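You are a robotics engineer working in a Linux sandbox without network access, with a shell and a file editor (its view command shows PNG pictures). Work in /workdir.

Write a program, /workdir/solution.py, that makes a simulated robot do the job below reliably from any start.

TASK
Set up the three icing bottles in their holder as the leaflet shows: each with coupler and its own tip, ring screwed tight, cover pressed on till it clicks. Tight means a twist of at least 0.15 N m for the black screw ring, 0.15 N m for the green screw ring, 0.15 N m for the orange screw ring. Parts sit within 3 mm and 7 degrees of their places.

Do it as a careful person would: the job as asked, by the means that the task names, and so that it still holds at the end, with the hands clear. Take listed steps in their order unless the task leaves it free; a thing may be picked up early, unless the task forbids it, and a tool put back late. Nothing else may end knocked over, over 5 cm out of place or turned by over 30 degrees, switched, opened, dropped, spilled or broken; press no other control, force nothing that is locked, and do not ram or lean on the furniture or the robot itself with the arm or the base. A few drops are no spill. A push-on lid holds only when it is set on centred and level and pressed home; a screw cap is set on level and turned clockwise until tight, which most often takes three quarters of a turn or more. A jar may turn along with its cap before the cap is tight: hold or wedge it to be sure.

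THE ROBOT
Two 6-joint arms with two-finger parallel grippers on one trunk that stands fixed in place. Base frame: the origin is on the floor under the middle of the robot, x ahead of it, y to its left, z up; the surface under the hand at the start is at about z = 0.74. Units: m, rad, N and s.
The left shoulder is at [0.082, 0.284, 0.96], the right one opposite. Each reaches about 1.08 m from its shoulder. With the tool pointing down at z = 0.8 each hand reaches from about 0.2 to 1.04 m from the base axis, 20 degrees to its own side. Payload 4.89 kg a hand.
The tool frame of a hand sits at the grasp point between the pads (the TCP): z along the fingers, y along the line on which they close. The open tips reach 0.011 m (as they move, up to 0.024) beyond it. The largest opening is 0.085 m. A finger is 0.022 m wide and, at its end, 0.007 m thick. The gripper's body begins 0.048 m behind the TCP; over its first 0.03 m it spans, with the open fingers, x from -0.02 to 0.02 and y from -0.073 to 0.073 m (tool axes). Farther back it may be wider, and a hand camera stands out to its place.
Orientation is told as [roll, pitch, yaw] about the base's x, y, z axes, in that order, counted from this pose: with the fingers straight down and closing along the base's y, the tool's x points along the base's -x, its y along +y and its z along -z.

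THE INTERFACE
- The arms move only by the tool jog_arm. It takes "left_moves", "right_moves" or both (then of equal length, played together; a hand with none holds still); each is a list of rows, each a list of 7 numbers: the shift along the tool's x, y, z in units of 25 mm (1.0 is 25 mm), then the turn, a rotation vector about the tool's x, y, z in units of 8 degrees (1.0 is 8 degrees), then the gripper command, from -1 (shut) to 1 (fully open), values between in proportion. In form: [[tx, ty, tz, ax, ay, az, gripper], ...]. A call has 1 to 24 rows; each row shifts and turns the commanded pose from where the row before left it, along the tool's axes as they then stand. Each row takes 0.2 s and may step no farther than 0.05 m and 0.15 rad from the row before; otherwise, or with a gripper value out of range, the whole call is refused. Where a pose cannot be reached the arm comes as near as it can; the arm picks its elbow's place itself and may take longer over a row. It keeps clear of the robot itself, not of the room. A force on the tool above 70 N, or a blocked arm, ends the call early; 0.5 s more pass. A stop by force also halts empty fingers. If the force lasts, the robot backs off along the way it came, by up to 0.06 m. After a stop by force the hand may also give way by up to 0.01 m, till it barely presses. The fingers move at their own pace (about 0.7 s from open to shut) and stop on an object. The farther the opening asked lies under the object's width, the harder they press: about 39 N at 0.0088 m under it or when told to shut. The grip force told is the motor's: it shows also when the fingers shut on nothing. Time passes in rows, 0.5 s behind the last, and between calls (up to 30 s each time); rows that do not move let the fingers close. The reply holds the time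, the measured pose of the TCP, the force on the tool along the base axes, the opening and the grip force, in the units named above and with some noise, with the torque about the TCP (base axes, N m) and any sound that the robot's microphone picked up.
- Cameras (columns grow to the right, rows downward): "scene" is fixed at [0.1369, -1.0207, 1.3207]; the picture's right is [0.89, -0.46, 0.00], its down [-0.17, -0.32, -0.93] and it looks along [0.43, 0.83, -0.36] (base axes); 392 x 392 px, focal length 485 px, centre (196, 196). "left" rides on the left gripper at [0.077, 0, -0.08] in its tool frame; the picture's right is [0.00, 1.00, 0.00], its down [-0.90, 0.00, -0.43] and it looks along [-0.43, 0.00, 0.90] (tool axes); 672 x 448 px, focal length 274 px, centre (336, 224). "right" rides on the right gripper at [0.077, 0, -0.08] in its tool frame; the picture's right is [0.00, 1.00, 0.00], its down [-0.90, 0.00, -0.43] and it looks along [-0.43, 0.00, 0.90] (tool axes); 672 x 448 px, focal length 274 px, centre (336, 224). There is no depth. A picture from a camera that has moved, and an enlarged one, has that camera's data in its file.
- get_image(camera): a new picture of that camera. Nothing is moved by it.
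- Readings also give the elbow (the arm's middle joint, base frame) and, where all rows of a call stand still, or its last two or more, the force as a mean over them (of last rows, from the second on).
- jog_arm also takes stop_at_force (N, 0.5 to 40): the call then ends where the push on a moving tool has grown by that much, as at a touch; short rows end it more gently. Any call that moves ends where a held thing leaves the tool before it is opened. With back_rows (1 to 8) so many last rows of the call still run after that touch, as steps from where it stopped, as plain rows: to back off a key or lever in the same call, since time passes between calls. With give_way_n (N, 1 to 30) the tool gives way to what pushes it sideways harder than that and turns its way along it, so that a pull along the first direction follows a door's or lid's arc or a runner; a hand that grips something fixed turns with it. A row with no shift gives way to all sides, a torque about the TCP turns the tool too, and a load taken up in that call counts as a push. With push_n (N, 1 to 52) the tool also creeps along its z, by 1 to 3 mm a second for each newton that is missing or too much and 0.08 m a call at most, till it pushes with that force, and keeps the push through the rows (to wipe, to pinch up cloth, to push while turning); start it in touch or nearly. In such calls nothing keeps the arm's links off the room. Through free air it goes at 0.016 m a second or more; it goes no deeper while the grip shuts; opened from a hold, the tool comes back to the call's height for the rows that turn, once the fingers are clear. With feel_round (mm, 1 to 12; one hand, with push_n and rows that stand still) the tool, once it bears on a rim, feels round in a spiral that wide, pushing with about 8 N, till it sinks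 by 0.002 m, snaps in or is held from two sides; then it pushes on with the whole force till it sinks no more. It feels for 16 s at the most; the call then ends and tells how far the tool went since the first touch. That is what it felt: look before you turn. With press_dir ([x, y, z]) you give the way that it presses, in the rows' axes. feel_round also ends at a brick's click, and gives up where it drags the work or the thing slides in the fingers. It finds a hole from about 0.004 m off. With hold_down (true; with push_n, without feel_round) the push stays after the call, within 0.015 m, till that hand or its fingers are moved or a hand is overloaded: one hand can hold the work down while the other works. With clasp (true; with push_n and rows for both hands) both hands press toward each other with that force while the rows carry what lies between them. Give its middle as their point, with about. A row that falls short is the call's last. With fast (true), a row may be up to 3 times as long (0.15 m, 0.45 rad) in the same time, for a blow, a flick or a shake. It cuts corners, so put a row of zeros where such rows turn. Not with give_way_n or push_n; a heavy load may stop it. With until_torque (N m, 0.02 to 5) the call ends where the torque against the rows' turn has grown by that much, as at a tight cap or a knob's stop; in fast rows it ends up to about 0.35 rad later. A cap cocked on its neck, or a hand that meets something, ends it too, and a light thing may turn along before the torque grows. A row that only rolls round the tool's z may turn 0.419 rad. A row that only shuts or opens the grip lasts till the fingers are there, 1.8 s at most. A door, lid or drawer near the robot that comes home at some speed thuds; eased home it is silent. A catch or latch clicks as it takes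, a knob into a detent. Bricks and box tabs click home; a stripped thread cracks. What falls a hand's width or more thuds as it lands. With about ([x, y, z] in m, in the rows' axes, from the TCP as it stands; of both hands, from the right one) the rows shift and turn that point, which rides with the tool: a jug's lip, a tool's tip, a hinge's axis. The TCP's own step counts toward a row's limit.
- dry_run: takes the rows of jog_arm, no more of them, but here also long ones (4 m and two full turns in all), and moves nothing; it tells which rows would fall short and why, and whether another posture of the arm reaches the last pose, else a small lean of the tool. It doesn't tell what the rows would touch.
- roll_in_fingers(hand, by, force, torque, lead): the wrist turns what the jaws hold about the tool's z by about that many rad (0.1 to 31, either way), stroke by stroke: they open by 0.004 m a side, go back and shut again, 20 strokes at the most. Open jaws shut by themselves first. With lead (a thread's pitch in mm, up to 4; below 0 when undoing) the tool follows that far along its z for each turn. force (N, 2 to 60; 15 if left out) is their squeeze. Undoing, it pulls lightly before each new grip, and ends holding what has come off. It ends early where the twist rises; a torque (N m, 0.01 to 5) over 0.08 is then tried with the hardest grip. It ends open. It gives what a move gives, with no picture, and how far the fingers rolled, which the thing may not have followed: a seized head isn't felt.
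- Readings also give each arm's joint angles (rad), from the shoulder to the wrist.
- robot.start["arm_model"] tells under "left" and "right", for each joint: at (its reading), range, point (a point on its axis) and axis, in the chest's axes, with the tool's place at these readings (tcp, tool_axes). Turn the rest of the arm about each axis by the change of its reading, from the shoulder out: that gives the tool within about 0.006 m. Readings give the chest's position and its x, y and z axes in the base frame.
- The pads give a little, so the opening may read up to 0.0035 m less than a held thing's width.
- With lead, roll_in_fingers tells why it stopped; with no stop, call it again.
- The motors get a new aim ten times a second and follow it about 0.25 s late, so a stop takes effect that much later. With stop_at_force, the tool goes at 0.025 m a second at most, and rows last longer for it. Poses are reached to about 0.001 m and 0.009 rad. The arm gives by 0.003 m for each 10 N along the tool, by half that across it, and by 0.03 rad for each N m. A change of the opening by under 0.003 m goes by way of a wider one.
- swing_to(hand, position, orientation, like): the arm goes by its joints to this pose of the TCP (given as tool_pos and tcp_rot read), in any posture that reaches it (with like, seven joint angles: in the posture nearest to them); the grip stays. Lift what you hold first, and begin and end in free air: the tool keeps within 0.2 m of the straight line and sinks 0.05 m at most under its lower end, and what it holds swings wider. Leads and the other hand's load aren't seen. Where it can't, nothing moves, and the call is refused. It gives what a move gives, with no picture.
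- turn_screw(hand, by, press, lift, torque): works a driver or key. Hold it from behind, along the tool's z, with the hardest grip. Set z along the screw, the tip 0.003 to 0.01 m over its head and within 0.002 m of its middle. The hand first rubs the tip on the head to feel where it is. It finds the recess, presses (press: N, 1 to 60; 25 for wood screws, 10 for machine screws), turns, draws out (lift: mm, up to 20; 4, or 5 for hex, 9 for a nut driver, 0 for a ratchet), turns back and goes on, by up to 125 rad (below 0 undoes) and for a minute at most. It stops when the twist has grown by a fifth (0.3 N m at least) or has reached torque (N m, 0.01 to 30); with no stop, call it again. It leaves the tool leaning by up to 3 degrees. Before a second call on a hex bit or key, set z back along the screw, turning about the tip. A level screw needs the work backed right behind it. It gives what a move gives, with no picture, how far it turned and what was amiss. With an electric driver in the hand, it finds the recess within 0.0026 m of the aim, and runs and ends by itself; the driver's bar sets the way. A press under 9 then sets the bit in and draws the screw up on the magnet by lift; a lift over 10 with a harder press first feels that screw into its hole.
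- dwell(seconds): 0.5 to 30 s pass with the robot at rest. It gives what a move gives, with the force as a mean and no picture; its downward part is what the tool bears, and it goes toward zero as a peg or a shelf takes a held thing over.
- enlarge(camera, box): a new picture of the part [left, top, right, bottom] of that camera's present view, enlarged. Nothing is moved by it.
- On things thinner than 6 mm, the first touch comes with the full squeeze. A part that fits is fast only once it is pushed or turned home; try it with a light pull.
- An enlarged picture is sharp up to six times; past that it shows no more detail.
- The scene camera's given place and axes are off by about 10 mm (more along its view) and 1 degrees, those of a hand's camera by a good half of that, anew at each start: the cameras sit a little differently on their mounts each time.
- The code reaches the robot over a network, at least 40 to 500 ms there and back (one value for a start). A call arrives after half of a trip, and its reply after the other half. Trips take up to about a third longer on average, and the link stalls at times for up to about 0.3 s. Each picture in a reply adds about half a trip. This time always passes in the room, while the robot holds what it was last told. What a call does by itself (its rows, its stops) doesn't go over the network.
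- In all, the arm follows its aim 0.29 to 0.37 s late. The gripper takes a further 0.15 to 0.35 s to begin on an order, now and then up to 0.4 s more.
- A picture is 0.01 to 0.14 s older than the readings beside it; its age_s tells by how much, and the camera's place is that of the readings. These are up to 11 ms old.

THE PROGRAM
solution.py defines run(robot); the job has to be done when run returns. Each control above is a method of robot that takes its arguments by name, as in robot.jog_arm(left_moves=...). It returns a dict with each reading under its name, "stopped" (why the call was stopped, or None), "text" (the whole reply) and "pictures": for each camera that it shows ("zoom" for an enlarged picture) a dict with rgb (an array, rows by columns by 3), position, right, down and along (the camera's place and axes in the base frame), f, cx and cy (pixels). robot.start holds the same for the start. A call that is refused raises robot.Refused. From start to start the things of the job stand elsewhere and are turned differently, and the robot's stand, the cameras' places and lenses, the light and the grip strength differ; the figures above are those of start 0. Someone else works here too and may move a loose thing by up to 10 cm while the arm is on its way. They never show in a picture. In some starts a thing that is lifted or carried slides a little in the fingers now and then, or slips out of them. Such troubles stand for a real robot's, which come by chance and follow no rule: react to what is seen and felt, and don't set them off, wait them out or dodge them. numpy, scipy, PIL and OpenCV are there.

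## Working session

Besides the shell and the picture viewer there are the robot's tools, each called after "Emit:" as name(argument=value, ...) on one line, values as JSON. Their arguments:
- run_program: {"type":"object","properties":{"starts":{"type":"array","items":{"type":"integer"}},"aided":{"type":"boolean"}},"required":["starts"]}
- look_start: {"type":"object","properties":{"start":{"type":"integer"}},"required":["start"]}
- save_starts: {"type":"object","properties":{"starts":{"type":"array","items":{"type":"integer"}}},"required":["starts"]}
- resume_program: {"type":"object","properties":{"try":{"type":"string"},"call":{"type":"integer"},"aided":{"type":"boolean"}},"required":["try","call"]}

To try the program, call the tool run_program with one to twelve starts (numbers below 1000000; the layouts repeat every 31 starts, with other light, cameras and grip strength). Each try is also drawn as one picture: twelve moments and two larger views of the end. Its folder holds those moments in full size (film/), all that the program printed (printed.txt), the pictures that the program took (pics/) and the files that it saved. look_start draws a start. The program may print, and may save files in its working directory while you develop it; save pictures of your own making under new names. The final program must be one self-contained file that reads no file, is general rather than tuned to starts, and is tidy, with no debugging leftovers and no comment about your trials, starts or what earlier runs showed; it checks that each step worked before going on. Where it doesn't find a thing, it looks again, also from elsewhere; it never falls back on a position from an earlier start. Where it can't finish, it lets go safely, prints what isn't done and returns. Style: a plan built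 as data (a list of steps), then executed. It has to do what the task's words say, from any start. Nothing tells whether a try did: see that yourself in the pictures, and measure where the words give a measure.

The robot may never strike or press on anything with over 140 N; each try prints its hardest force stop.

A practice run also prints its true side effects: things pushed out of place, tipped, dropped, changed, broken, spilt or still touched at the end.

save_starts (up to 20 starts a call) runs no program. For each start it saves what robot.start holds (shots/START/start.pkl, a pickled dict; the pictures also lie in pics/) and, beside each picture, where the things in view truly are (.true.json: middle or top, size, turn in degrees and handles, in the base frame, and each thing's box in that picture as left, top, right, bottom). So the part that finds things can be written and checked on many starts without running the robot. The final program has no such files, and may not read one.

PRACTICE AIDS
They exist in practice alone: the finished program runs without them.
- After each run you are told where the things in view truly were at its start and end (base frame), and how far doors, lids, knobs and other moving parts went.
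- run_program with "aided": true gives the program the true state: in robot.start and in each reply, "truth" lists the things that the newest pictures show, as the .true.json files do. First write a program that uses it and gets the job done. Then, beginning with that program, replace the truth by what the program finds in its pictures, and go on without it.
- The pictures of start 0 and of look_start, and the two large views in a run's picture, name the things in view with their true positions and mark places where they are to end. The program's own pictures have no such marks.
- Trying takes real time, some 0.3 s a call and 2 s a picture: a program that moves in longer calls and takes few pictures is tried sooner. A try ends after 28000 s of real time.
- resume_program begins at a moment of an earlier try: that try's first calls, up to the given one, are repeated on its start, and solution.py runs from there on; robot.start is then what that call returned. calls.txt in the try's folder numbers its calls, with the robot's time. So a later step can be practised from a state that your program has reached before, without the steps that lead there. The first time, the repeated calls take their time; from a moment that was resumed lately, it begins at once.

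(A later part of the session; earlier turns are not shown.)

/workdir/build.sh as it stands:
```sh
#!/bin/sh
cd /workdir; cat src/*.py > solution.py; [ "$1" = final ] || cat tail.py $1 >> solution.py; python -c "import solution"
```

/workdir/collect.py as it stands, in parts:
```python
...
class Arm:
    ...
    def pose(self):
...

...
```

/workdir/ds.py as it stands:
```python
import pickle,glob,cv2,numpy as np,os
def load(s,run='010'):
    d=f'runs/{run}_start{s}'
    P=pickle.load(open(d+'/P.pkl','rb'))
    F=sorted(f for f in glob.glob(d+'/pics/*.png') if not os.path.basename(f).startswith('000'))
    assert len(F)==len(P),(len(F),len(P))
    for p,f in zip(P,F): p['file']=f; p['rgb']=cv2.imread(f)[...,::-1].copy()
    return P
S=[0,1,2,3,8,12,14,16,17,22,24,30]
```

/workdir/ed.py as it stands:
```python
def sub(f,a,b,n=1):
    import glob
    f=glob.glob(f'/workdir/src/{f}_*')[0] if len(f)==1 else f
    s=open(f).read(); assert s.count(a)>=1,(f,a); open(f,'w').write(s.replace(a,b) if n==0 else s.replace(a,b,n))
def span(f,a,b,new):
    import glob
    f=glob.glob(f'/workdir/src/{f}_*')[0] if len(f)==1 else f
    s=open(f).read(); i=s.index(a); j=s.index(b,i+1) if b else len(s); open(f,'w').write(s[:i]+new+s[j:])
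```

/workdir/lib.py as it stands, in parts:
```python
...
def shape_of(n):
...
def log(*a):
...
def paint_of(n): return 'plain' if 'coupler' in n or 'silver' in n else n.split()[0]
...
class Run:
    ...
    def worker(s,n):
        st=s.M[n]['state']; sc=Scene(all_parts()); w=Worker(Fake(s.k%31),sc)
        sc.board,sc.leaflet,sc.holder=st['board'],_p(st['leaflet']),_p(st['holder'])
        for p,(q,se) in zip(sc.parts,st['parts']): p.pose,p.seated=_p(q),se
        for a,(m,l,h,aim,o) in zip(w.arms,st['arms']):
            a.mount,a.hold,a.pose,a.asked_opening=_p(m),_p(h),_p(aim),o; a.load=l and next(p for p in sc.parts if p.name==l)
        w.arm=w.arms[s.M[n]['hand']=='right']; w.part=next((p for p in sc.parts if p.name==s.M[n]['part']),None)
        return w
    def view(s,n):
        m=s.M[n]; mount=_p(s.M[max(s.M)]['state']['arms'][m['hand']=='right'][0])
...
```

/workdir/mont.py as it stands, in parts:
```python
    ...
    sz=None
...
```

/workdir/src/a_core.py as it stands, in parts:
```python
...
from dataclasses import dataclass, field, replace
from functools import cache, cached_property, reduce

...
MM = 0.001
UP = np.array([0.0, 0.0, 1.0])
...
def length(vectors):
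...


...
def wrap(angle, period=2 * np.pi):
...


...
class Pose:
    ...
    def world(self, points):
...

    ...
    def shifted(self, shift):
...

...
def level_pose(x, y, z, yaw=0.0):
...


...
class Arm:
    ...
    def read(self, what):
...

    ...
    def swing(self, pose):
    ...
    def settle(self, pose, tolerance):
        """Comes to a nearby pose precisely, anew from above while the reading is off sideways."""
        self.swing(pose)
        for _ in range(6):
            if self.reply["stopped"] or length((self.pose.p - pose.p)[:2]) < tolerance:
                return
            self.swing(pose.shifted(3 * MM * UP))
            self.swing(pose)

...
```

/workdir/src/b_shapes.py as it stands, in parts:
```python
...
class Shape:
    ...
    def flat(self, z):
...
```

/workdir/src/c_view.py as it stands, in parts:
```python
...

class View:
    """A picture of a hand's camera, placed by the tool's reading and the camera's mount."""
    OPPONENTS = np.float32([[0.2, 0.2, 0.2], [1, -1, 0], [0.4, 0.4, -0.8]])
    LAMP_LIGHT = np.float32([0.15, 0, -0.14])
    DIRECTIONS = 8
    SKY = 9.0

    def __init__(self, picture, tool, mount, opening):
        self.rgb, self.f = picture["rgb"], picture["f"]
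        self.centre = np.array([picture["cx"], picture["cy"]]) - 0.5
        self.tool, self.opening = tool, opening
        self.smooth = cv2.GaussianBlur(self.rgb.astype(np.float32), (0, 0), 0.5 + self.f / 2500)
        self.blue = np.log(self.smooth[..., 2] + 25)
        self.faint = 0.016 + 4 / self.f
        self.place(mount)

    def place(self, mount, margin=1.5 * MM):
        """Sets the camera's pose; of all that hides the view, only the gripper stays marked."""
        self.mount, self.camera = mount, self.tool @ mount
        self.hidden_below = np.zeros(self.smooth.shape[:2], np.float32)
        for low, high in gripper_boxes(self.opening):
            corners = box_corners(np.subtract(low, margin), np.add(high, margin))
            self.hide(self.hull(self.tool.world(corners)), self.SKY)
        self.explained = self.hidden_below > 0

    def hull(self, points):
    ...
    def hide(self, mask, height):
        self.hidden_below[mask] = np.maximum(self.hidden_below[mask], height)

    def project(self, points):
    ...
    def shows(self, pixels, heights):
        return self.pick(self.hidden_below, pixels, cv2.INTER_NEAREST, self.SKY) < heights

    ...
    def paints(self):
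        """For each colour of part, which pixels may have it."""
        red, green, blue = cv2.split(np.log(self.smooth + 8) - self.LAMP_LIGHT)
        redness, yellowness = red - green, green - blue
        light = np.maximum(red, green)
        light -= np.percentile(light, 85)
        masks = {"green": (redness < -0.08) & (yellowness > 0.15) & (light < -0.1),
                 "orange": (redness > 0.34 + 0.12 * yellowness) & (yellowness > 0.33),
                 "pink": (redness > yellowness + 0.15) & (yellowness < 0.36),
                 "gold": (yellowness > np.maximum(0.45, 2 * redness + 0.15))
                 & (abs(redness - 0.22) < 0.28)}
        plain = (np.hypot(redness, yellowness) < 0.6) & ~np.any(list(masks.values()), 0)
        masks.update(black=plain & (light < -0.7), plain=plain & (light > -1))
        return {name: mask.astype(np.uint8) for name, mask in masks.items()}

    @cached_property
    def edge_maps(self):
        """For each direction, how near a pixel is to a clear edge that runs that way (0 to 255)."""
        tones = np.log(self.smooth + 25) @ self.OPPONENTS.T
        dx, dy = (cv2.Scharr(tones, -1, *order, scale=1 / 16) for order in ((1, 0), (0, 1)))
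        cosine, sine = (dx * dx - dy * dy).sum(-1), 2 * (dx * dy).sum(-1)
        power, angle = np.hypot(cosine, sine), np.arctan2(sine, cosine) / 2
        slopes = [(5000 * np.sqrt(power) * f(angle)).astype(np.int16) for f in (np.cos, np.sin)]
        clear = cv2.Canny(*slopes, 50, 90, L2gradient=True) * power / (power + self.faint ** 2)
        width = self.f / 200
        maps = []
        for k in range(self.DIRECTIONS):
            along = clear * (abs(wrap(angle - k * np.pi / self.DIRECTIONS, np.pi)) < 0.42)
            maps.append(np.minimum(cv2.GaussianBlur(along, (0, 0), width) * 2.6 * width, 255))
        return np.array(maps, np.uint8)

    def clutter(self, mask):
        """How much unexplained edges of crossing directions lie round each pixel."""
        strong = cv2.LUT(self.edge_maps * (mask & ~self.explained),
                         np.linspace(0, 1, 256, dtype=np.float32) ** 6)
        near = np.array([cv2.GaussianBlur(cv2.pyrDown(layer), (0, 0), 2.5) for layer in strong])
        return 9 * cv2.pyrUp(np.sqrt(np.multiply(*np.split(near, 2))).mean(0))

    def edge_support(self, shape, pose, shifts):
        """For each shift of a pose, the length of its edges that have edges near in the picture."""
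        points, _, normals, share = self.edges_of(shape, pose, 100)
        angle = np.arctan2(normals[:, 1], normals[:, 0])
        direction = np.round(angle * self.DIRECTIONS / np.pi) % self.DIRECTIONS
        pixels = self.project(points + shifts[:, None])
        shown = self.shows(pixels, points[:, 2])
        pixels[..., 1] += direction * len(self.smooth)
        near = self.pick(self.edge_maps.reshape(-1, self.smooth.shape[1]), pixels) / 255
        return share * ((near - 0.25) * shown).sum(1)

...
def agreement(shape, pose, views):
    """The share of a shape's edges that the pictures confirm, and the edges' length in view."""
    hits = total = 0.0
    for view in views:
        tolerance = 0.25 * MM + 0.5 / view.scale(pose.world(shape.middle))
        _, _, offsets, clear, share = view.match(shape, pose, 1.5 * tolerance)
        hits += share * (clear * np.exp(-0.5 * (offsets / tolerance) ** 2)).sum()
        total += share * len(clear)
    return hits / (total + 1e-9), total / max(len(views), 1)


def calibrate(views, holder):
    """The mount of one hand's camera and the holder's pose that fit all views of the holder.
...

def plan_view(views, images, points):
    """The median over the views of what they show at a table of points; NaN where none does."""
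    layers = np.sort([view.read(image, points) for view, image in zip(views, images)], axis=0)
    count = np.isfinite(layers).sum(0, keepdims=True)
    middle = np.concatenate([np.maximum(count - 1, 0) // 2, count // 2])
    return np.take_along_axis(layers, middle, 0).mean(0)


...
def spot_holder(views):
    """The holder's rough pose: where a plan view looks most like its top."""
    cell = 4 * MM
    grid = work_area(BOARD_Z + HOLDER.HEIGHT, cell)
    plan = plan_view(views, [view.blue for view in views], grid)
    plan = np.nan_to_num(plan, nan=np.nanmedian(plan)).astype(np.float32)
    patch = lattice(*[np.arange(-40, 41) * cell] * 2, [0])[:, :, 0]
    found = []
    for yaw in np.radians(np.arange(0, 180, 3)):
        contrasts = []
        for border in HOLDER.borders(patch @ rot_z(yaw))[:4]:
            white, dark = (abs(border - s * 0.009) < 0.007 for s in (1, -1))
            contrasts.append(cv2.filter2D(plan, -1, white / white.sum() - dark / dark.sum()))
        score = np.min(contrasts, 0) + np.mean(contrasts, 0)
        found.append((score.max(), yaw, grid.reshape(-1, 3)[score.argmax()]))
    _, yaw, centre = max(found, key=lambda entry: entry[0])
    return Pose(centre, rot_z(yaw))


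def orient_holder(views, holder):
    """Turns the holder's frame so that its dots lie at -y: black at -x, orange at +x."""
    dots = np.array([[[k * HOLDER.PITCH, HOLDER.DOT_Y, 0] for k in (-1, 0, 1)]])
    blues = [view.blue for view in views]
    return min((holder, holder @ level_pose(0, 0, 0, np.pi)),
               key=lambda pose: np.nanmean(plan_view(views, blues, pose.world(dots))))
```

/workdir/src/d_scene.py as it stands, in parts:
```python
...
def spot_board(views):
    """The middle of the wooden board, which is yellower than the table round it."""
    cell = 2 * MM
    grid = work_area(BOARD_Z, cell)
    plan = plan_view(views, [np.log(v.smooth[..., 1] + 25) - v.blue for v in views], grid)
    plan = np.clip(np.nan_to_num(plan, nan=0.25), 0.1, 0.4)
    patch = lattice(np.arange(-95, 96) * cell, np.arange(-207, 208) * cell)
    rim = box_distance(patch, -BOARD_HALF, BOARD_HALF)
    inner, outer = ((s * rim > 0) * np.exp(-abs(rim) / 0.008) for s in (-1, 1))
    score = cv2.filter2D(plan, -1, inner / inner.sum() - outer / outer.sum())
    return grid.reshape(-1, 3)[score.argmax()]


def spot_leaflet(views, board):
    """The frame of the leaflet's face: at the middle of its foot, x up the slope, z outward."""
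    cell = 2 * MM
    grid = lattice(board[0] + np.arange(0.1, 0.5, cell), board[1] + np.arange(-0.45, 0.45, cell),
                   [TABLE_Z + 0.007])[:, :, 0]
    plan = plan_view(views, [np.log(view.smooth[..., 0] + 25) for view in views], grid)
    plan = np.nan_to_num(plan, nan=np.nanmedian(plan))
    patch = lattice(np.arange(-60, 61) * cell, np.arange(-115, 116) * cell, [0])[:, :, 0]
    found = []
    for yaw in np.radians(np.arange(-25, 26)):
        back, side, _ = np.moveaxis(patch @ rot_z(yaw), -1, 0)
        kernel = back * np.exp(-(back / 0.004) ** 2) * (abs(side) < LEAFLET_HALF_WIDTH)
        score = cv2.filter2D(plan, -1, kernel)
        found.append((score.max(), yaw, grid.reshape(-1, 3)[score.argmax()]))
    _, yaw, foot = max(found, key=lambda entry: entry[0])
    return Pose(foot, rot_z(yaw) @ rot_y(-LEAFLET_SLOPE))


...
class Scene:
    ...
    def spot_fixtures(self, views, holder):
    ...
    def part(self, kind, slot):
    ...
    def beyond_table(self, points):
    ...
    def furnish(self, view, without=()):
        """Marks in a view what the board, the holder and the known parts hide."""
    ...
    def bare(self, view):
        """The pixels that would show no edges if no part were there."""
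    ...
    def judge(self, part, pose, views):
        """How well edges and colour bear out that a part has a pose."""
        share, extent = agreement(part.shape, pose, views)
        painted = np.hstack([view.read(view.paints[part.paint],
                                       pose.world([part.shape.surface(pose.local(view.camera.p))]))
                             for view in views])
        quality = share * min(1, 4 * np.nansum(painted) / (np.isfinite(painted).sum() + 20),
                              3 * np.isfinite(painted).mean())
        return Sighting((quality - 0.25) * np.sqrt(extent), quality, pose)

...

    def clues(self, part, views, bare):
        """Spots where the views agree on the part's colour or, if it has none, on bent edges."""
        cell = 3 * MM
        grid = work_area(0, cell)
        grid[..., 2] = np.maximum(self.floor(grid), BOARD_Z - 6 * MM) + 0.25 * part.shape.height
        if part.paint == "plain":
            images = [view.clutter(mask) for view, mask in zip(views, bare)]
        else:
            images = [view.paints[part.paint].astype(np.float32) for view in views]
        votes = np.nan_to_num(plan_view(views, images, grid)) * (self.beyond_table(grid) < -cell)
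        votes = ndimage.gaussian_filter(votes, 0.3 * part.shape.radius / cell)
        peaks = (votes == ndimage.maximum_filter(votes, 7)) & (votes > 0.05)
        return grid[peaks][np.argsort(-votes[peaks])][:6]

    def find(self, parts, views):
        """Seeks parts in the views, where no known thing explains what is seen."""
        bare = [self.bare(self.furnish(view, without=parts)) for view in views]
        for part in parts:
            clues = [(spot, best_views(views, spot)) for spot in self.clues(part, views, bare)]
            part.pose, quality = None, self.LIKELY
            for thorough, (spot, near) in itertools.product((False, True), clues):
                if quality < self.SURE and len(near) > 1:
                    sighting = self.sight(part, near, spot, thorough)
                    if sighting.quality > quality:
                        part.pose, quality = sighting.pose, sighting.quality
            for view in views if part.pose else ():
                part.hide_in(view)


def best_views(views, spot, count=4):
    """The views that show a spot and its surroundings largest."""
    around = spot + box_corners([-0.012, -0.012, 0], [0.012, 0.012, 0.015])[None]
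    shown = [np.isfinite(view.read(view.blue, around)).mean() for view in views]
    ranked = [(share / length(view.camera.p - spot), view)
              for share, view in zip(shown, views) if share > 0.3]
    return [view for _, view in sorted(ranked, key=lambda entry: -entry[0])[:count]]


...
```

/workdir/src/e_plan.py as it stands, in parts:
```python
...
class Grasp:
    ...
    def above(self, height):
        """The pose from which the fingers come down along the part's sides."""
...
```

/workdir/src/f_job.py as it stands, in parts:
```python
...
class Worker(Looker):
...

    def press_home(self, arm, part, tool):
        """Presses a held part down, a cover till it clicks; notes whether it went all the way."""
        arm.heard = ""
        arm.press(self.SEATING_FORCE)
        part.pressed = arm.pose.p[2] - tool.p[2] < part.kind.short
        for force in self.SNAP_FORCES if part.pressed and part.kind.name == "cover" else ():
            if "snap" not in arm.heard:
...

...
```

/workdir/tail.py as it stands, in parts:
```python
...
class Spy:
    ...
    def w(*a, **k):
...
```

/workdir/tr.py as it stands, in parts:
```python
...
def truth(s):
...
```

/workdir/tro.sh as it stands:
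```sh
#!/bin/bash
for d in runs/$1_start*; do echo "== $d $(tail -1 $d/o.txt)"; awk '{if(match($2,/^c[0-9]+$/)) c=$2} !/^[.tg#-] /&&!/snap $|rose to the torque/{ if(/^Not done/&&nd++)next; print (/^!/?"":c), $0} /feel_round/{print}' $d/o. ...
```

Emit:
run_program(starts=[0,1,2,3,8,9,12,14,16,17,22,24], aided=true)

```text
start 0: the simulator could not run this start; take another

start 1: the program ran to its end; ended at 1617 s after 668 calls; force stops 0; side effects: none; picture: runs/013_start1/film.png
truly, at the start (base frame, m): bottle holder middle [0.627, -0.18, 0.768], turned -177.0 degrees; black icing bottle middle [0.58, 0.211, 0.798], turned -11.0 degrees; tip coupler middle [0.76, 0.236, 0.763], turned 142.0 degrees; silver round tip middle [0.522, -0.328, 0.769], turned 72.0 degrees; green icing bottle middle [0.739, 0.052, 0.798], turned 56.0 degrees; tip coupler middle [0.587, 0.31, 0.753], turned -108.0 degrees; gold grass tip middle [0.522, -0.476, 0.765], turned -109.0 degrees; orange icing bottle middle [0.511, 0.093, 0.798], turned -59.0 degrees; tip coupler middle [0.808, -0.062, 0.753], turned -98.0 degrees; pink star tip middle [0.77, -0.329, 0.769], turned -116.0 degrees; black screw ring middle [0.808, -0.217, 0.758], turned 12.0 degrees; black tip cover middle [0.445, -0.202, 0.757], turned 98.0 degrees; green screw ring middle [0.712, -0.028, 0.763], turned -14.0 degrees; green tip cover middle [0.593, -0.341, 0.769], turned -31.0 degrees; orange screw ring middle [0.499, -0.086, 0.763], turned -26.0 degrees; orange tip cover middle [0.583, -0.407, 0.769], turned -77.0 degrees
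truly, at the end (base frame, m): bottle holder middle [0.627, -0.18, 0.768], turned -177.0 degrees; black icing bottle middle [0.711, -0.176, 0.806], turned 4.0 degrees; tip coupler middle [0.711, -0.176, 0.855], turned 140.0 degrees; silver round tip middle [0.711, -0.176, 0.871], turned 66.0 degrees; green icing bottle middle [0.627, -0.18, 0.806], turned 92.0 degrees; tip coupler middle [0.627, -0.18, 0.855], turned 161.0 degrees; gold grass tip middle [0.627, -0.18, 0.867], turned -114.0 degrees; orange icing bottle middle [0.543, -0.184, 0.806], turned -86.0 degrees; tip coupler middle [0.543, -0.185, 0.855], turned -177.0 degrees; black screw ring middle [0.711, -0.176, 0.853], turned 9.0 degrees; black tip cover middle [0.711, -0.176, 0.875], turned 97.0 degrees; green screw ring middle [0.627, -0.18, 0.853], turned -25.0 degrees; green tip cover middle [0.627, -0.18, 0.875], turned -35.0 degrees; orange screw ring middle [0.543, -0.184, 0.853], turned -49.0 degrees; orange tip cover middle [0.543, -0.184, 0.875], turned -78.0 degrees

start 2: the simulator could not run this start; take another

start 3: the program ran to its end; ended at 1815 s after 680 calls; force stops 0; side effects: none; picture: runs/013_start3/film.png
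truly, at the start (base frame, m): bottle holder middle [0.629, -0.075, 0.768], turned -93.0 degrees; black icing bottle middle [0.507, 0.316, 0.798], turned -128.0 degrees; tip coupler middle [0.663, 0.125, 0.763], turned -156.0 degrees; silver round tip middle [0.394, -0.308, 0.747], turned 86.0 degrees; green icing bottle middle [0.669, 0.381, 0.798], turned 32.0 degrees; tip coupler middle [0.439, -0.015, 0.763], turned 122.0 degrees; gold grass tip middle [0.574, -0.234, 0.765], turned 6.0 degrees; orange icing bottle middle [0.419, 0.126, 0.798], turned 150.0 degrees; tip coupler middle [0.567, 0.218, 0.763], turned 62.0 degrees; pink star tip middle [0.558, -0.415, 0.747], turned 158.0 degrees; black screw ring middle [0.497, -0.06, 0.763], turned 66.0 degrees; black tip cover middle [0.529, -0.301, 0.769], turned 177.0 degrees; green screw ring middle [0.432, -0.18, 0.763], turned 83.0 degrees; green tip cover middle [0.681, -0.4, 0.757], turned 90.0 degrees; orange screw ring middle [0.642, -0.316, 0.763], turned 55.0 degrees; orange tip cover middle [0.497, 0.018, 0.769], turned -49.0 degrees
truly, at the end (base frame, m): bottle holder middle [0.629, -0.075, 0.768], turned -93.0 degrees; black icing bottle middle [0.633, 0.009, 0.806], turned -94.0 degrees; green icing bottle middle [0.629, -0.075, 0.806], turned -2.0 degrees; orange icing bottle middle [0.625, -0.159, 0.806], turned 179.0 degrees; pink star tip middle [0.625, -0.159, 0.871], turned -172.0 degrees; black screw ring middle [0.633, 0.009, 0.853], turned 53.0 degrees; black tip cover middle [0.633, 0.009, 0.875], turned 175.0 degrees; green screw ring middle [0.629, -0.075, 0.853], turned 73.0 degrees; green tip cover middle [0.629, -0.075, 0.875], turned 1.0 degrees; orange screw ring middle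 [0.625, -0.159, 0.853], turned 44.0 degrees; orange tip cover middle [0.625, -0.159, 0.875], turned -50.0 degrees

start 8: the simulator could not run this start; take another

start 9: the simulator could not run this start; take another

start 12: the simulator could not run this start; take another

start 14: the program ran to its end; ended at 1773 s after 686 calls; force stops 0; side effects: none; picture: runs/013_start14/film.png
truly, at the start (base frame, m): bottle holder middle [0.609, -0.032, 0.768], turned 105.0 degrees; black icing bottle middle [0.74, 0.408, 0.762], turned 90.0 degrees; tip coupler middle [0.909, 0.24, 0.753], turned 30.0 degrees; silver round tip middle [0.887, -0.001, 0.769], turned -44.0 degrees; green icing bottle middle [0.652, 0.217, 0.798], turned -21.0 degrees; tip coupler middle [0.551, 0.269, 0.753], turned 156.0 degrees; gold grass tip middle [0.76, -0.04, 0.765], turned 106.0 degrees; orange icing bottle middle [0.758, 0.059, 0.798], turned -55.0 degrees; tip coupler middle [0.594, 0.161, 0.763], turned -112.0 degrees; pink star tip middle [0.757, -0.453, 0.757], turned -176.0 degrees; black screw ring middle [0.775, -0.327, 0.763], turned -16.0 degrees; black tip cover middle [0.567, -0.222, 0.769], turned 170.0 degrees; green screw ring middle [0.856, -0.16, 0.763], turned 175.0 degrees; green tip cover middle [0.843, -0.427, 0.769], turned -147.0 degrees; orange screw ring middle [0.731, -0.142, 0.763], turned -35.0 degrees; orange tip cover middle [0.66, -0.239, 0.769], turned -109.0 degrees
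truly, at the end (base frame, m): bottle holder middle [0.609, -0.032, 0.768], turned 105.0 degrees; black icing bottle middle [0.63, -0.114, 0.806], turned -76.0 degrees; tip coupler middle [0.589, 0.049, 0.855], turned -97.0 degrees; silver round tip middle [0.631, -0.113, 0.871], turned -40.0 degrees; green icing bottle middle [0.609, -0.032, 0.806], turned 17.0 degrees; tip coupler middle [0.609, -0.032, 0.855], turned 144.0 degrees; gold grass tip middle [0.609, -0.032, 0.867], turned 117.0 degrees; orange icing bottle middle [0.588, 0.049, 0.806], turned -74.0 degrees; tip coupler middle [0.631, -0.113, 0.855], turned -108.0 degrees; pink star tip middle [0.588, 0.049, 0.871], turned 123.0 degrees; black screw ring middle [0.63, -0.114, 0.853], turned -24.0 degrees; black tip cover middle [0.63, -0.114, 0.875], turned -131.0 degrees; green screw ring middle [0.609, -0.032, 0.853], turned 159.0 degrees; green tip cover middle [0.609, -0.032, 0.875], turned -144.0 degrees; orange screw ring middle [0.588, 0.049, 0.853], turned -66.0 degrees; orange tip cover middle [0.588, 0.049, 0.875], turned -113.0 degrees

start 16: the simulator could not run this start; take another

start 17: the simulator could not run this start; take another

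start 22: the program did not end by itself; ended at 132 s after 78 calls; force stops 0; side effects: none; picture: runs/013_start22/film.png
truly, at the start (base frame, m): bottle holder middle [0.575, 0.123, 0.768], turned -134.0 degrees; black icing bottle middle [0.559, 0.373, 0.798], turned 51.0 degrees; tip coupler middle [0.766, 0.469, 0.763], turned 50.0 degrees; silver round tip middle [0.847, -0.191, 0.747], turned -120.0 degrees; green icing bottle middle [0.712, 0.362, 0.798], turned -84.0 degrees; tip coupler middle [0.735, 0.003, 0.763], turned -58.0 degrees; gold grass tip middle [0.739, -0.24, 0.765], turned 147.0 degrees; orange icing bottle middle [0.488, 0.357, 0.798], turned 8.0 degrees; tip coupler middle [0.759, 0.174, 0.763], turned 174.0 degrees; pink star tip middle [0.503, -0.072, 0.769], turned -32.0 degrees; black screw ring middle [0.451, -0.136, 0.758], turned -160.0 degrees; black tip cover middle [0.63, -0.079, 0.769], turned 0.0 degrees; green screw ring middle [0.57, -0.178, 0.763], turned -130.0 degrees; green tip cover middle [0.475, -0.245, 0.769], turned -175.0 degrees; orange screw ring middle [0.784, -0.062, 0.763], turned -19.0 degrees; orange tip cover middle [0.6, -0.347, 0.757], turned 11.0 degrees
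truly, at the end (base frame, m): bottle holder middle [0.575, 0.123, 0.768], turned -134.0 degrees; black icing bottle middle [0.559, 0.373, 0.798], turned 51.0 degrees; tip coupler middle [0.766, 0.469, 0.763], turned 50.0 degrees; silver round tip middle [0.847, -0.191, 0.747], turned -120.0 degrees; green icing bottle middle [0.712, 0.362, 0.798], turned -84.0 degrees; tip coupler middle [0.735, 0.003, 0.763], turned -58.0 degrees; gold grass tip middle [0.739, -0.24, 0.765], turned 147.0 degrees; orange icing bottle middle [0.488, 0.357, 0.798], turned 8.0 degrees; tip coupler middle [0.759, 0.174, 0.763], turned 174.0 degrees; pink star tip middle [0.503, -0.072, 0.769], turned -32.0 degrees; black screw ring middle [0.451, -0.136, 0.758], turned -160.0 degrees; black tip cover middle [0.63, -0.079, 0.769], turned 0.0 degrees; green screw ring middle [0.57, -0.178, 0.763], turned -130.0 degrees; green tip cover middle [0.475, -0.245, 0.769], turned -175.0 degrees; orange screw ring middle [0.784, -0.062, 0.763], turned -19.0 degrees; orange tip cover middle [0.6, -0.347, 0.757], turned 11.0 degrees

start 24: the program ran to its end; ended at 1897 s after 702 calls; force stops 0; side effects: none; picture: runs/013_start24/film.png
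truly, at the start (base frame, m): bottle holder middle [0.78, 0.058, 0.768], turned -90.0 degrees; black icing bottle middle [0.845, 0.35, 0.798], turned -82.0 degrees; tip coupler middle [0.919, 0.23, 0.763], turned 56.0 degrees; silver round tip middle [0.863, -0.354, 0.757], turned 146.0 degrees; green icing bottle middle [0.662, 0.532, 0.767], turned -179.0 degrees; tip coupler middle [0.711, 0.279, 0.763], turned 35.0 degrees; gold grass tip middle [0.701, 0.123, 0.765], turned 140.0 degrees; orange icing bottle middle [0.756, 0.39, 0.798], turned -23.0 degrees; tip coupler middle [0.648, 0.395, 0.763], turned 176.0 degrees; pink star tip middle [0.883, 0.153, 0.769], turned 161.0 degrees; black screw ring middle [0.865, -0.008, 0.763], turned -83.0 degrees; black tip cover middle [0.717, -0.152, 0.769], turned -149.0 degrees; green screw ring middle [0.602, 0.015, 0.758], turned -125.0 degrees; green tip cover middle [0.738, -0.323, 0.769], turned -136.0 degrees; orange screw ring middle [0.686, -0.064, 0.763], turned -7.0 degrees; orange tip cover middle [0.927, -0.05, 0.769], turned -30.0 degrees
truly, at the end (base frame, m): bottle holder middle [0.78, 0.058, 0.768], turned -90.0 degrees; black icing bottle middle [0.78, 0.142, 0.806], turned -89.0 degrees; silver round tip middle [0.78, 0.142, 0.871], turned -145.0 degrees; green icing bottle middle [0.78, 0.059, 0.806], turned 91.0 degrees; gold grass tip middle [0.78, 0.059, 0.867], turned 125.0 degrees; orange icing bottle middle [0.78, -0.027, 0.806], turned 0.0 degrees; pink star tip middle [0.779, -0.026, 0.871], turned -156.0 degrees; black screw ring middle [0.78, 0.142, 0.853], turned -84.0 degrees; black tip cover middle [0.78, 0.142, 0.875], turned -149.0 degrees; green screw ring middle [0.78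, 0.059, 0.853], turned -141.0 degrees; green tip cover middle [0.78, 0.059, 0.875], turned -135.0 degrees; orange screw ring middle [0.78, -0.027, 0.853], turned -26.0 degrees; orange tip cover middle [0.78, -0.027, 0.875], turned -5.0 degrees
```

```bash
cd /workdir; ls -d runs/013*; ls runs/013_start0 runs/013_start22; cat runs/013_start22/printed.txt | tail -5; ./tro.sh 013 20 2>&1; free -m; cat /sys/fs/cgroup/memory.max /sys/fs/cgroup/memory.peak /sys/fs/cgroup/memory.events 2>/dev/null; ps aux --sort=-rss | head -8 | cut -c1-200
```

```text
runs/013_start0
runs/013_start1
runs/013_start12
runs/013_start14
runs/013_start16
runs/013_start17
runs/013_start2
runs/013_start22
runs/013_start24
runs/013_start3
runs/013_start8
runs/013_start9
runs/013_start0:
meta.pkl
o.txt
pics
printed.txt
solution.py
steps.pkl

runs/013_start22:
calls.txt
film
film.png
meta.pkl
o.txt
pics
printed.txt
solution.py
steps.pkl
== runs/013_start0 t c78 p36 134s cal 18 [75.6 -6.0 -85.9] [758.0 43.9 783.8] -87.94 [0.8 0.66]
== runs/013_start1 # c668 p212 1617s end real 2866
c324 fit the gold grass tip: the gold grass tip has moved
c668 All three bottles are set up.
== runs/013_start12 t c77 p36 134s cal 18 [74.2 2.4 -68.6] [651.0 -36.0 783.8] 8.87 [0.91 0.74]
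== runs/013_start14 # c686 p219 1772s end real 2938
c335 fit the silver round tip: the silver round tip has moved
c686 All three bottles are set up.
== runs/013_start16 t c78 p36 147s cal 18 [76.3 -0.8 -84.9] [694.9 149.9 783.8] -16.80 [0.89 0.61]
== runs/013_start17 t c78 p36 161s cal 18 [76.9 -6.4 -79.6] [756.0 54.0 783.8] -90.01 [0.81 0.69]
== runs/013_start2 t c79 p36 143s cal 18 [81.4 -3.1 -84.7] [888.9 21.0 783.8] -105.27 [0.93 0.61]
== runs/013_start22 t c78 p36 132s cal 18 [75.1 0.9 -79.9] [574.8 123.0 783.8] -134.02 [0.91 0.64]
== runs/013_start24 # c702 p207 1897s end real 3003
c702 All three bottles are set up.
== runs/013_start3 # c680 p210 1815s end real 2969
c680 All three bottles are set up.
== runs/013_start8 t c78 p36 137s cal 18 [78.1 4.7 -92.6] [680.0 108.3 783.8] -90.01 [0.91 0.66]
== runs/013_start9 t c78 p36 140s cal 18 [76.3 -4.0 -74.4] [735.9 -75.0 783.8] -178.31 [0.92 0.68]
               total        used        free      shared  buff/cache   available
Mem:            3984         362        3569          13         277        3622
Swap:              0           0           0
USER       PID %CPU %MEM    VSZ   RSS TTY      STAT START   TIME COMMAND
root         1  0.8  0.3  67132 14404 ?        S<Ll 13:18   1:40 /process_api --firecracker-init --addr 0.0.0.0:2024 --max-ws-buffer-size 32768 --block-local-connections --log-vsock-port 5002 --contro
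agent     2275  0.0  0.1   7112  4220 ?        R    16:39   0:00 ps aux --sort=-rss
agent     2277  0.0  0.0   7696  3404 ?        S    16:39   0:00 cut -c1-200
agent      446  0.0  0.0   6060  3300 ?        Ss   13:18   0:00 bash /dev/fd/3
agent     2204  0.0  0.0   6060  3288 ?        S    16:39   0:00 bash /dev/fd/3
agent     2276  0.0  0.0   7696  3256 ?        S    16:39   0:00 head -8
```

```bash
cd /workdir && dmesg 2>/dev/null | grep -i -c "out of memory"; cat > t_mem.py <<'E'
from lib import *
import resource
mem=lambda:resource.getrusage(0).ru_maxrss//1024
r=Run(sys.argv[1]); print('base',mem()); w=r.worker(36); sc=w.scene; V=[r.view(k) for k in range(1,37)]; t=time.time()
m,sc.holder=calibrate([v for k,v in enumerate(V) if r.M[k+1]['hand']=='right'],sc.holder); print('cal',mem(),time.time()-t)
sc.spot_fixtures(V,sc.holder); print('fix',mem(),time.time()-t); sc.find(sc.parts,V); print('find',mem(),time.time()-t)
T=truth(r.k%31); print([round(1e3*min(length(t['centre']-p.centre) for t in T if shape_of(t['name']) is p.shape and paint_of(t['name'])==p.paint)) for p in sc.parts])
E
python t_mem.py 013_start22
python - <<'E'
from ed import *
sub('a','cache, cached_property, reduce','cache, cached_property, lru_cache, reduce')
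span('c','''        self.smooth = cv2.Gauss''','''        self.faint''','')
sub('c','''        self.place(mount)

''','''        self.place(mount)

    @property
    @lru_cache(maxsize=4)
    def smooth(self):
        return cv2.GaussianBlur(self.rgb.astype(np.float32), (0, 0), 0.5 + self.f / 2500)

    def tone(self, channel):
        return np.log(self.smooth[..., channel] + 25)

''')
sub('c','''tool's reading and the camera's mount."""
''','''tool's reading and the camera's mount.

    Large derived images are kept for the latest few views only, to spare memory.
    """
''')
sub('c','''class View:''','''RED, GREEN, BLUE = range(3)


class View:''')
sub('c','self.smooth.shape','self.rgb.shape',0); sub('c','len(self.smooth)','len(self.rgb)')
sub('c','np.zeros(self.rgb.shape[:2], np.float32)','np.zeros(self.rgb.shape[:2], np.uint16)')
sub('c','self.hidden_below[mask], height)','self.hidden_below[mask], round(height / MM))')
sub('c','cv2.INTER_NEAREST, self.SKY) < heights','cv2.INTER_NEAREST, self.SKY / MM) < heights / MM')
sub('c','''        """For each colour of part, which pixels may have it."""''','''        """For each colour of part, which pixels may have it, as packed bits."""''')
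sub('c','''        return {name: mask.astype(np.uint8) for name, mask in masks.items()}

    @cached_property
    def edge_maps(self):
        """For each direction, how near a pixel is to a clear edge that runs that way (0 to 255)."""
''','''        return {name: np.packbits(mask, 1) for name, mask in masks.items()}

    def painted(self, paint):
        return np.unpackbits(self.paints[paint], 1, self.rgb.shape[1]).astype(np.float32)

    @cached_property
    def edges(self):
        """The indices of the pixels on edges, how clear the edges are, and their directions."""
''')
span('c','''        width = self.f / 200''','    def clutter','''        index = np.flatnonzero(clear)
        return index.astype(np.int32), clear.flat[index], angle.flat[index]

    @property
    @lru_cache(maxsize=4)
    def edge_maps(self):
        """For each direction, how near a pixel is to a clear edge that runs so (0 to 255)."""
        index, clear, angle = self.edges
        width, maps = self.f / 200, []
        for way in np.arange(self.DIRECTIONS) * np.pi / self.DIRECTIONS:
            along = np.zeros(self.rgb.shape[:2], np.float32)
            along.flat[index] = clear * (abs(wrap(angle - way, np.pi)) < 0.42) * 2.6 * width
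            maps.append(cv2.convertScaleAbs(cv2.GaussianBlur(along, (0, 0), width)))
        return np.array(maps)

''')
span('c','def plan_view','    count = np.isfinite','''def plan_view(views, image_of, points):
    """The median of the views' images at a table of points; NaN where none shows them."""
    layers = np.empty((len(views), *points.shape[:2]), np.float16)
    for layer, view in zip(layers, views):
        layer[:] = view.read(image_of(view), points)
    layers.sort(0)
''')
sub('c','middle, 0).mean(0)','middle, 0).mean(0, dtype=np.float32)')
sub('c','plan_view(views, [view.blue for view in views], grid)','plan_view(views, lambda view: view.tone(BLUE), grid)')
sub('c','np.nanmedian(plan)).astype(np.float32)','np.nanmedian(plan))')
span('c','''    blues = [view''',None,'''    poses = (holder, holder @ level_pose(0, 0, 0, np.pi))
    tones = plan_view(views, lambda view: view.tone(BLUE), np.vstack([p.world(dots) for p in poses]))
    return poses[np.nanmean(tones, 1).argmin()]
''')
sub('d','[np.log(v.smooth[..., 1] + 25) - v.blue for v in views]','lambda view: view.tone(GREEN) - view.tone(BLUE)')
sub('d','[np.log(view.smooth[..., 0] + 25) for view in views]','lambda view: view.tone(RED)')
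sub('d','view.read(view.paints[part.paint],','view.read(view.painted(part.paint),')
span('d','''        if part.paint == "plain":''','''        votes = ndimage.gauss''','''        votes = plan_view(views, lambda view: view.clutter() if part.paint == "plain"
                          else view.painted(part.paint), grid)
        votes = np.nan_to_num(votes) * (self.beyond_table(grid) < -cell)
''')
sub('d','def clues(self, part, views, bare)','def clues(self, part, views)')
sub('d','self.clues(part, views, bare)','self.clues(part, views)')
sub('d','''        bare = [self.bare(self.furnish(view, without=parts)) for view in views]
''','''        for view in views:
            self.furnish(view, without=parts).explained |= ~self.bare(view)
''')
sub('d','np.isfinite(view.read(view.blue, around)).mean()','view.shows(view.project(around), around[..., 2]).mean()')
sub('c','def clutter(self, mask)','def clutter(self)'); sub('c','(mask & ~self.explained)','~self.explained')
sub('lib.py',"return w\n","return w\n")
E
python t_mem.py 013_start22
```

```text
0
base 84
cal 349 1.5395481586456299
fix 519 3.4309334754943848
find 619 33.41998863220215
[0, 0, 0, 0, 0, 0, 1, 1, 1, 0, 0, 1, 1, 1, 1]
base 84
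cal 177 1.3431622982025146
fix 221 3.0844674110412598
find 261 32.21856093406677
[0, 0, 0, 0, 0, 0, 1, 1, 1, 0, 0, 1, 1, 1, 1]
numpy/_core/_methods.py:134: RuntimeWarning: invalid value encountered in reduce
  ret = umr_sum(arr, axis, dtype, out, keepdims, where=where)
```

```bash
cd /workdir && python - <<'E'
from ed import *
sub('c','layer[:] = view.read(image_of(view), points)','layer[:] = np.nan_to_num(view.read(image_of(view), points), nan=np.inf)')
sub('c','''    return np.take_along_axis(layers, middle, 0).mean(0, dtype=np.float32)''','''    median = np.take_along_axis(layers, middle, 0).mean(0, dtype=np.float32)
    return np.where(count[0] > 0, median, np.nan)''')
E
cat > odd.py <<'E'
import sys,re,glob
# prints the lines of the logs that are out of the ordinary
for d in sorted(glob.glob(f'runs/{sys.argv[1]}*')):
    L=open(d+'/o.txt').read().splitlines(); print('==',d,L[-1][:40]); n=0; nd=0; last=''
    for l in L:
        w=l.split(); show=False
        if not w: continue
        if w[0]=='g': n=0; show='direct=False' in l and ('hold0' not in l and 'hold-0' not in l) and len(sys.argv)>2 or 'None' in l
        elif w[0]=='t':
            q=[float(x) for x in re.findall(r'(?<= )0\.\d\d(?= )|(?<=max)0\.\d\d',l.split('[')[0])]
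            if w[3] in('track','still','held'): show=not q or max(q)<.65 or 'False' in l
            if w[3]=='held':
                n+=1; m=re.search(r'd\[([^]]*)\]',l); show|=n>1 or not m or max(abs(float(x)) for x in m[1].split())>.8
            if w[3]=='holder': v=re.findall(r'\[([^]]*)\]',l); show=float(v[0].split()[0])<.75 or max(abs(float(x)) for x in v[1].split())>1.2
            if w[3]=='cal': show=float(w[-2][1:])<.75
            if w[3]=='find': show='None' in l or int(w[4])<20
        elif w[0]=='!': show=not re.search('snap $|rose to the torque',l)
        elif w[0]=='-': show='push_n' in l and "n': 4" not in l
        elif w[0] not in '.#':
            show=not l.startswith('All three') and not (l.startswith('Not done') and nd); nd+=l.startswith('Not done')
        if show: print(re.sub(r" M\[[^]]*\]|'|jog_arm |; the commanded.*| \d+s(?= )",'',l)[:170])
E
python odd.py 013 r | grep -v ' cal 18'; grep -h swing_to runs/013_start1/o.txt | awk '{print $2,$(NF-2),$(NF-1),$NF}' | head -40 | paste - - - - -
```

```text
== runs/013_start1 # c668 p212 1617s end real 2866
g c237 p87 grasp coupler for t right direct=False lean17 hold-50 open43 [812.6 -65.3 771.5]
fit the gold grass tip: the gold grass tip has moved
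== runs/013_start14 # c686 p219 1772s end real 2938
g c86 p40 grasp black bottle left direct=False lean50 hold-40 open60 [740.2 425.5 768.3]
g c233 p82 grasp coupler for t left direct=False lean47 hold15 open43 [538.1 269.4 766.4]
g c284 p97 grasp coupler for t left direct=False lean15 hold-55 open43 [914.0 244.3 771.7]
g c333 p112 grasp silver round  left direct=False lean5 hold-5 open37 [885.7 3.3 778.6]
fit the silver round tip: the silver round tip has moved
== runs/013_start24 # c702 p207 1897s end real 3003
g c117 p49 grasp green bottle left direct=False lean49 hold40 open72 [662.9 549.9 772.8]
g c652 p196 grasp orange cover right direct=False lean10 hold-10 open46 [923.9 -50.7 783.5]
== runs/013_start3 # c680 p210 1815s end real 2969
g c270 p97 grasp silver round  right direct=False lean7 hold100 open37 [397.9 -307.6 770.6]
g c288 p102 grasp silver round  left direct=False lean38 hold70 open37 [517.6 122.4 779.4]
g c375 p127 grasp pink star tip right direct=False lean66 hold-35 open37 [556.3 -420.7 761.9]
c91 err[0.3 -0.0 0.6]	c98 err[0.1 -0.1 -0.1]	c118 err[-0.0 0.3 0.3]	c125 err[0.2 0.3 0.1]	c126 err[0.4 0.3 -0.2]
c127 err[0.2 -0.2 -0.0]	c147 err[0.1 -0.2 -0.0]	c154 err[-0.0 0.2 0.2]	c175 err[0.2 0.1 -0.5]	c183 err[0.0 -0.5 -0.0]
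c184 err[0.0 -0.4 -0.2]	c185 err[0.1 -0.6 -0.1]	c186 err[0.0 -0.5 -0.0]	c187 err[0.0 -0.6 -0.2]	c188 err[0.1 -0.4 -0.0]
c189 err[0.1 -0.5 -0.4]	c190 err[0.1 -0.3 -0.2]	c191 err[0.0 -0.7 -0.1]	c192 err[0.0 -0.4 0.1]	c193 err[0.0 -0.5 -0.1]
c194 err[0.0 -0.5 0.2]	c195 err[0.1 -0.3 -0.0]	c214 err[0.2 -0.4 -0.1]	c222 err[-0.1 0.0 -0.1]	c244 err[-0.2 0.3 -0.1]
c264 err[0.0 -0.0 -0.1]	c272 err[-0.6 -0.2 0.1]	c273 err[-0.6 -0.2 -0.0]	c274 err[-0.4 -0.0 0.3]	c275 err[-0.3 -0.0 -0.2]
c276 err[-0.2 -0.0 0.1]	c297 err[-0.2 0.4 0.3]	c305 err[0.3 0.3 0.6]	c306 err[0.2 0.1 0.2]	c307 err[-0.0 0.1 0.4]
c350 err[0.3 0.0 0.1]	c358 err[-0.5 -0.0 -0.3]	c359 err[-0.6 -0.2 -0.4]	c360 err[-0.5 -0.1 0.6]	c361 err[-0.7 -0.0 -0.2]
```

```bash
cd /workdir && python - <<'E'
from ed import *
span('a','''        """Comes to a nearby pose''','    def press','''        """Comes to a nearby pose precisely; as tiny moves are ignored, it corrects from above."""
        aim = pose
        self.swing(aim)
        for _ in range(6):
            miss = (pose.p - self.pose.p) * [1, 1, 0]
            if self.reply["stopped"] or length(miss) < tolerance:
                return
            aim = aim.shifted(0.7 * miss)
            self.swing(aim.shifted(3 * MM * UP))
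            self.swing(aim)

''')
E
./build.sh
```

```text
(no output)
```

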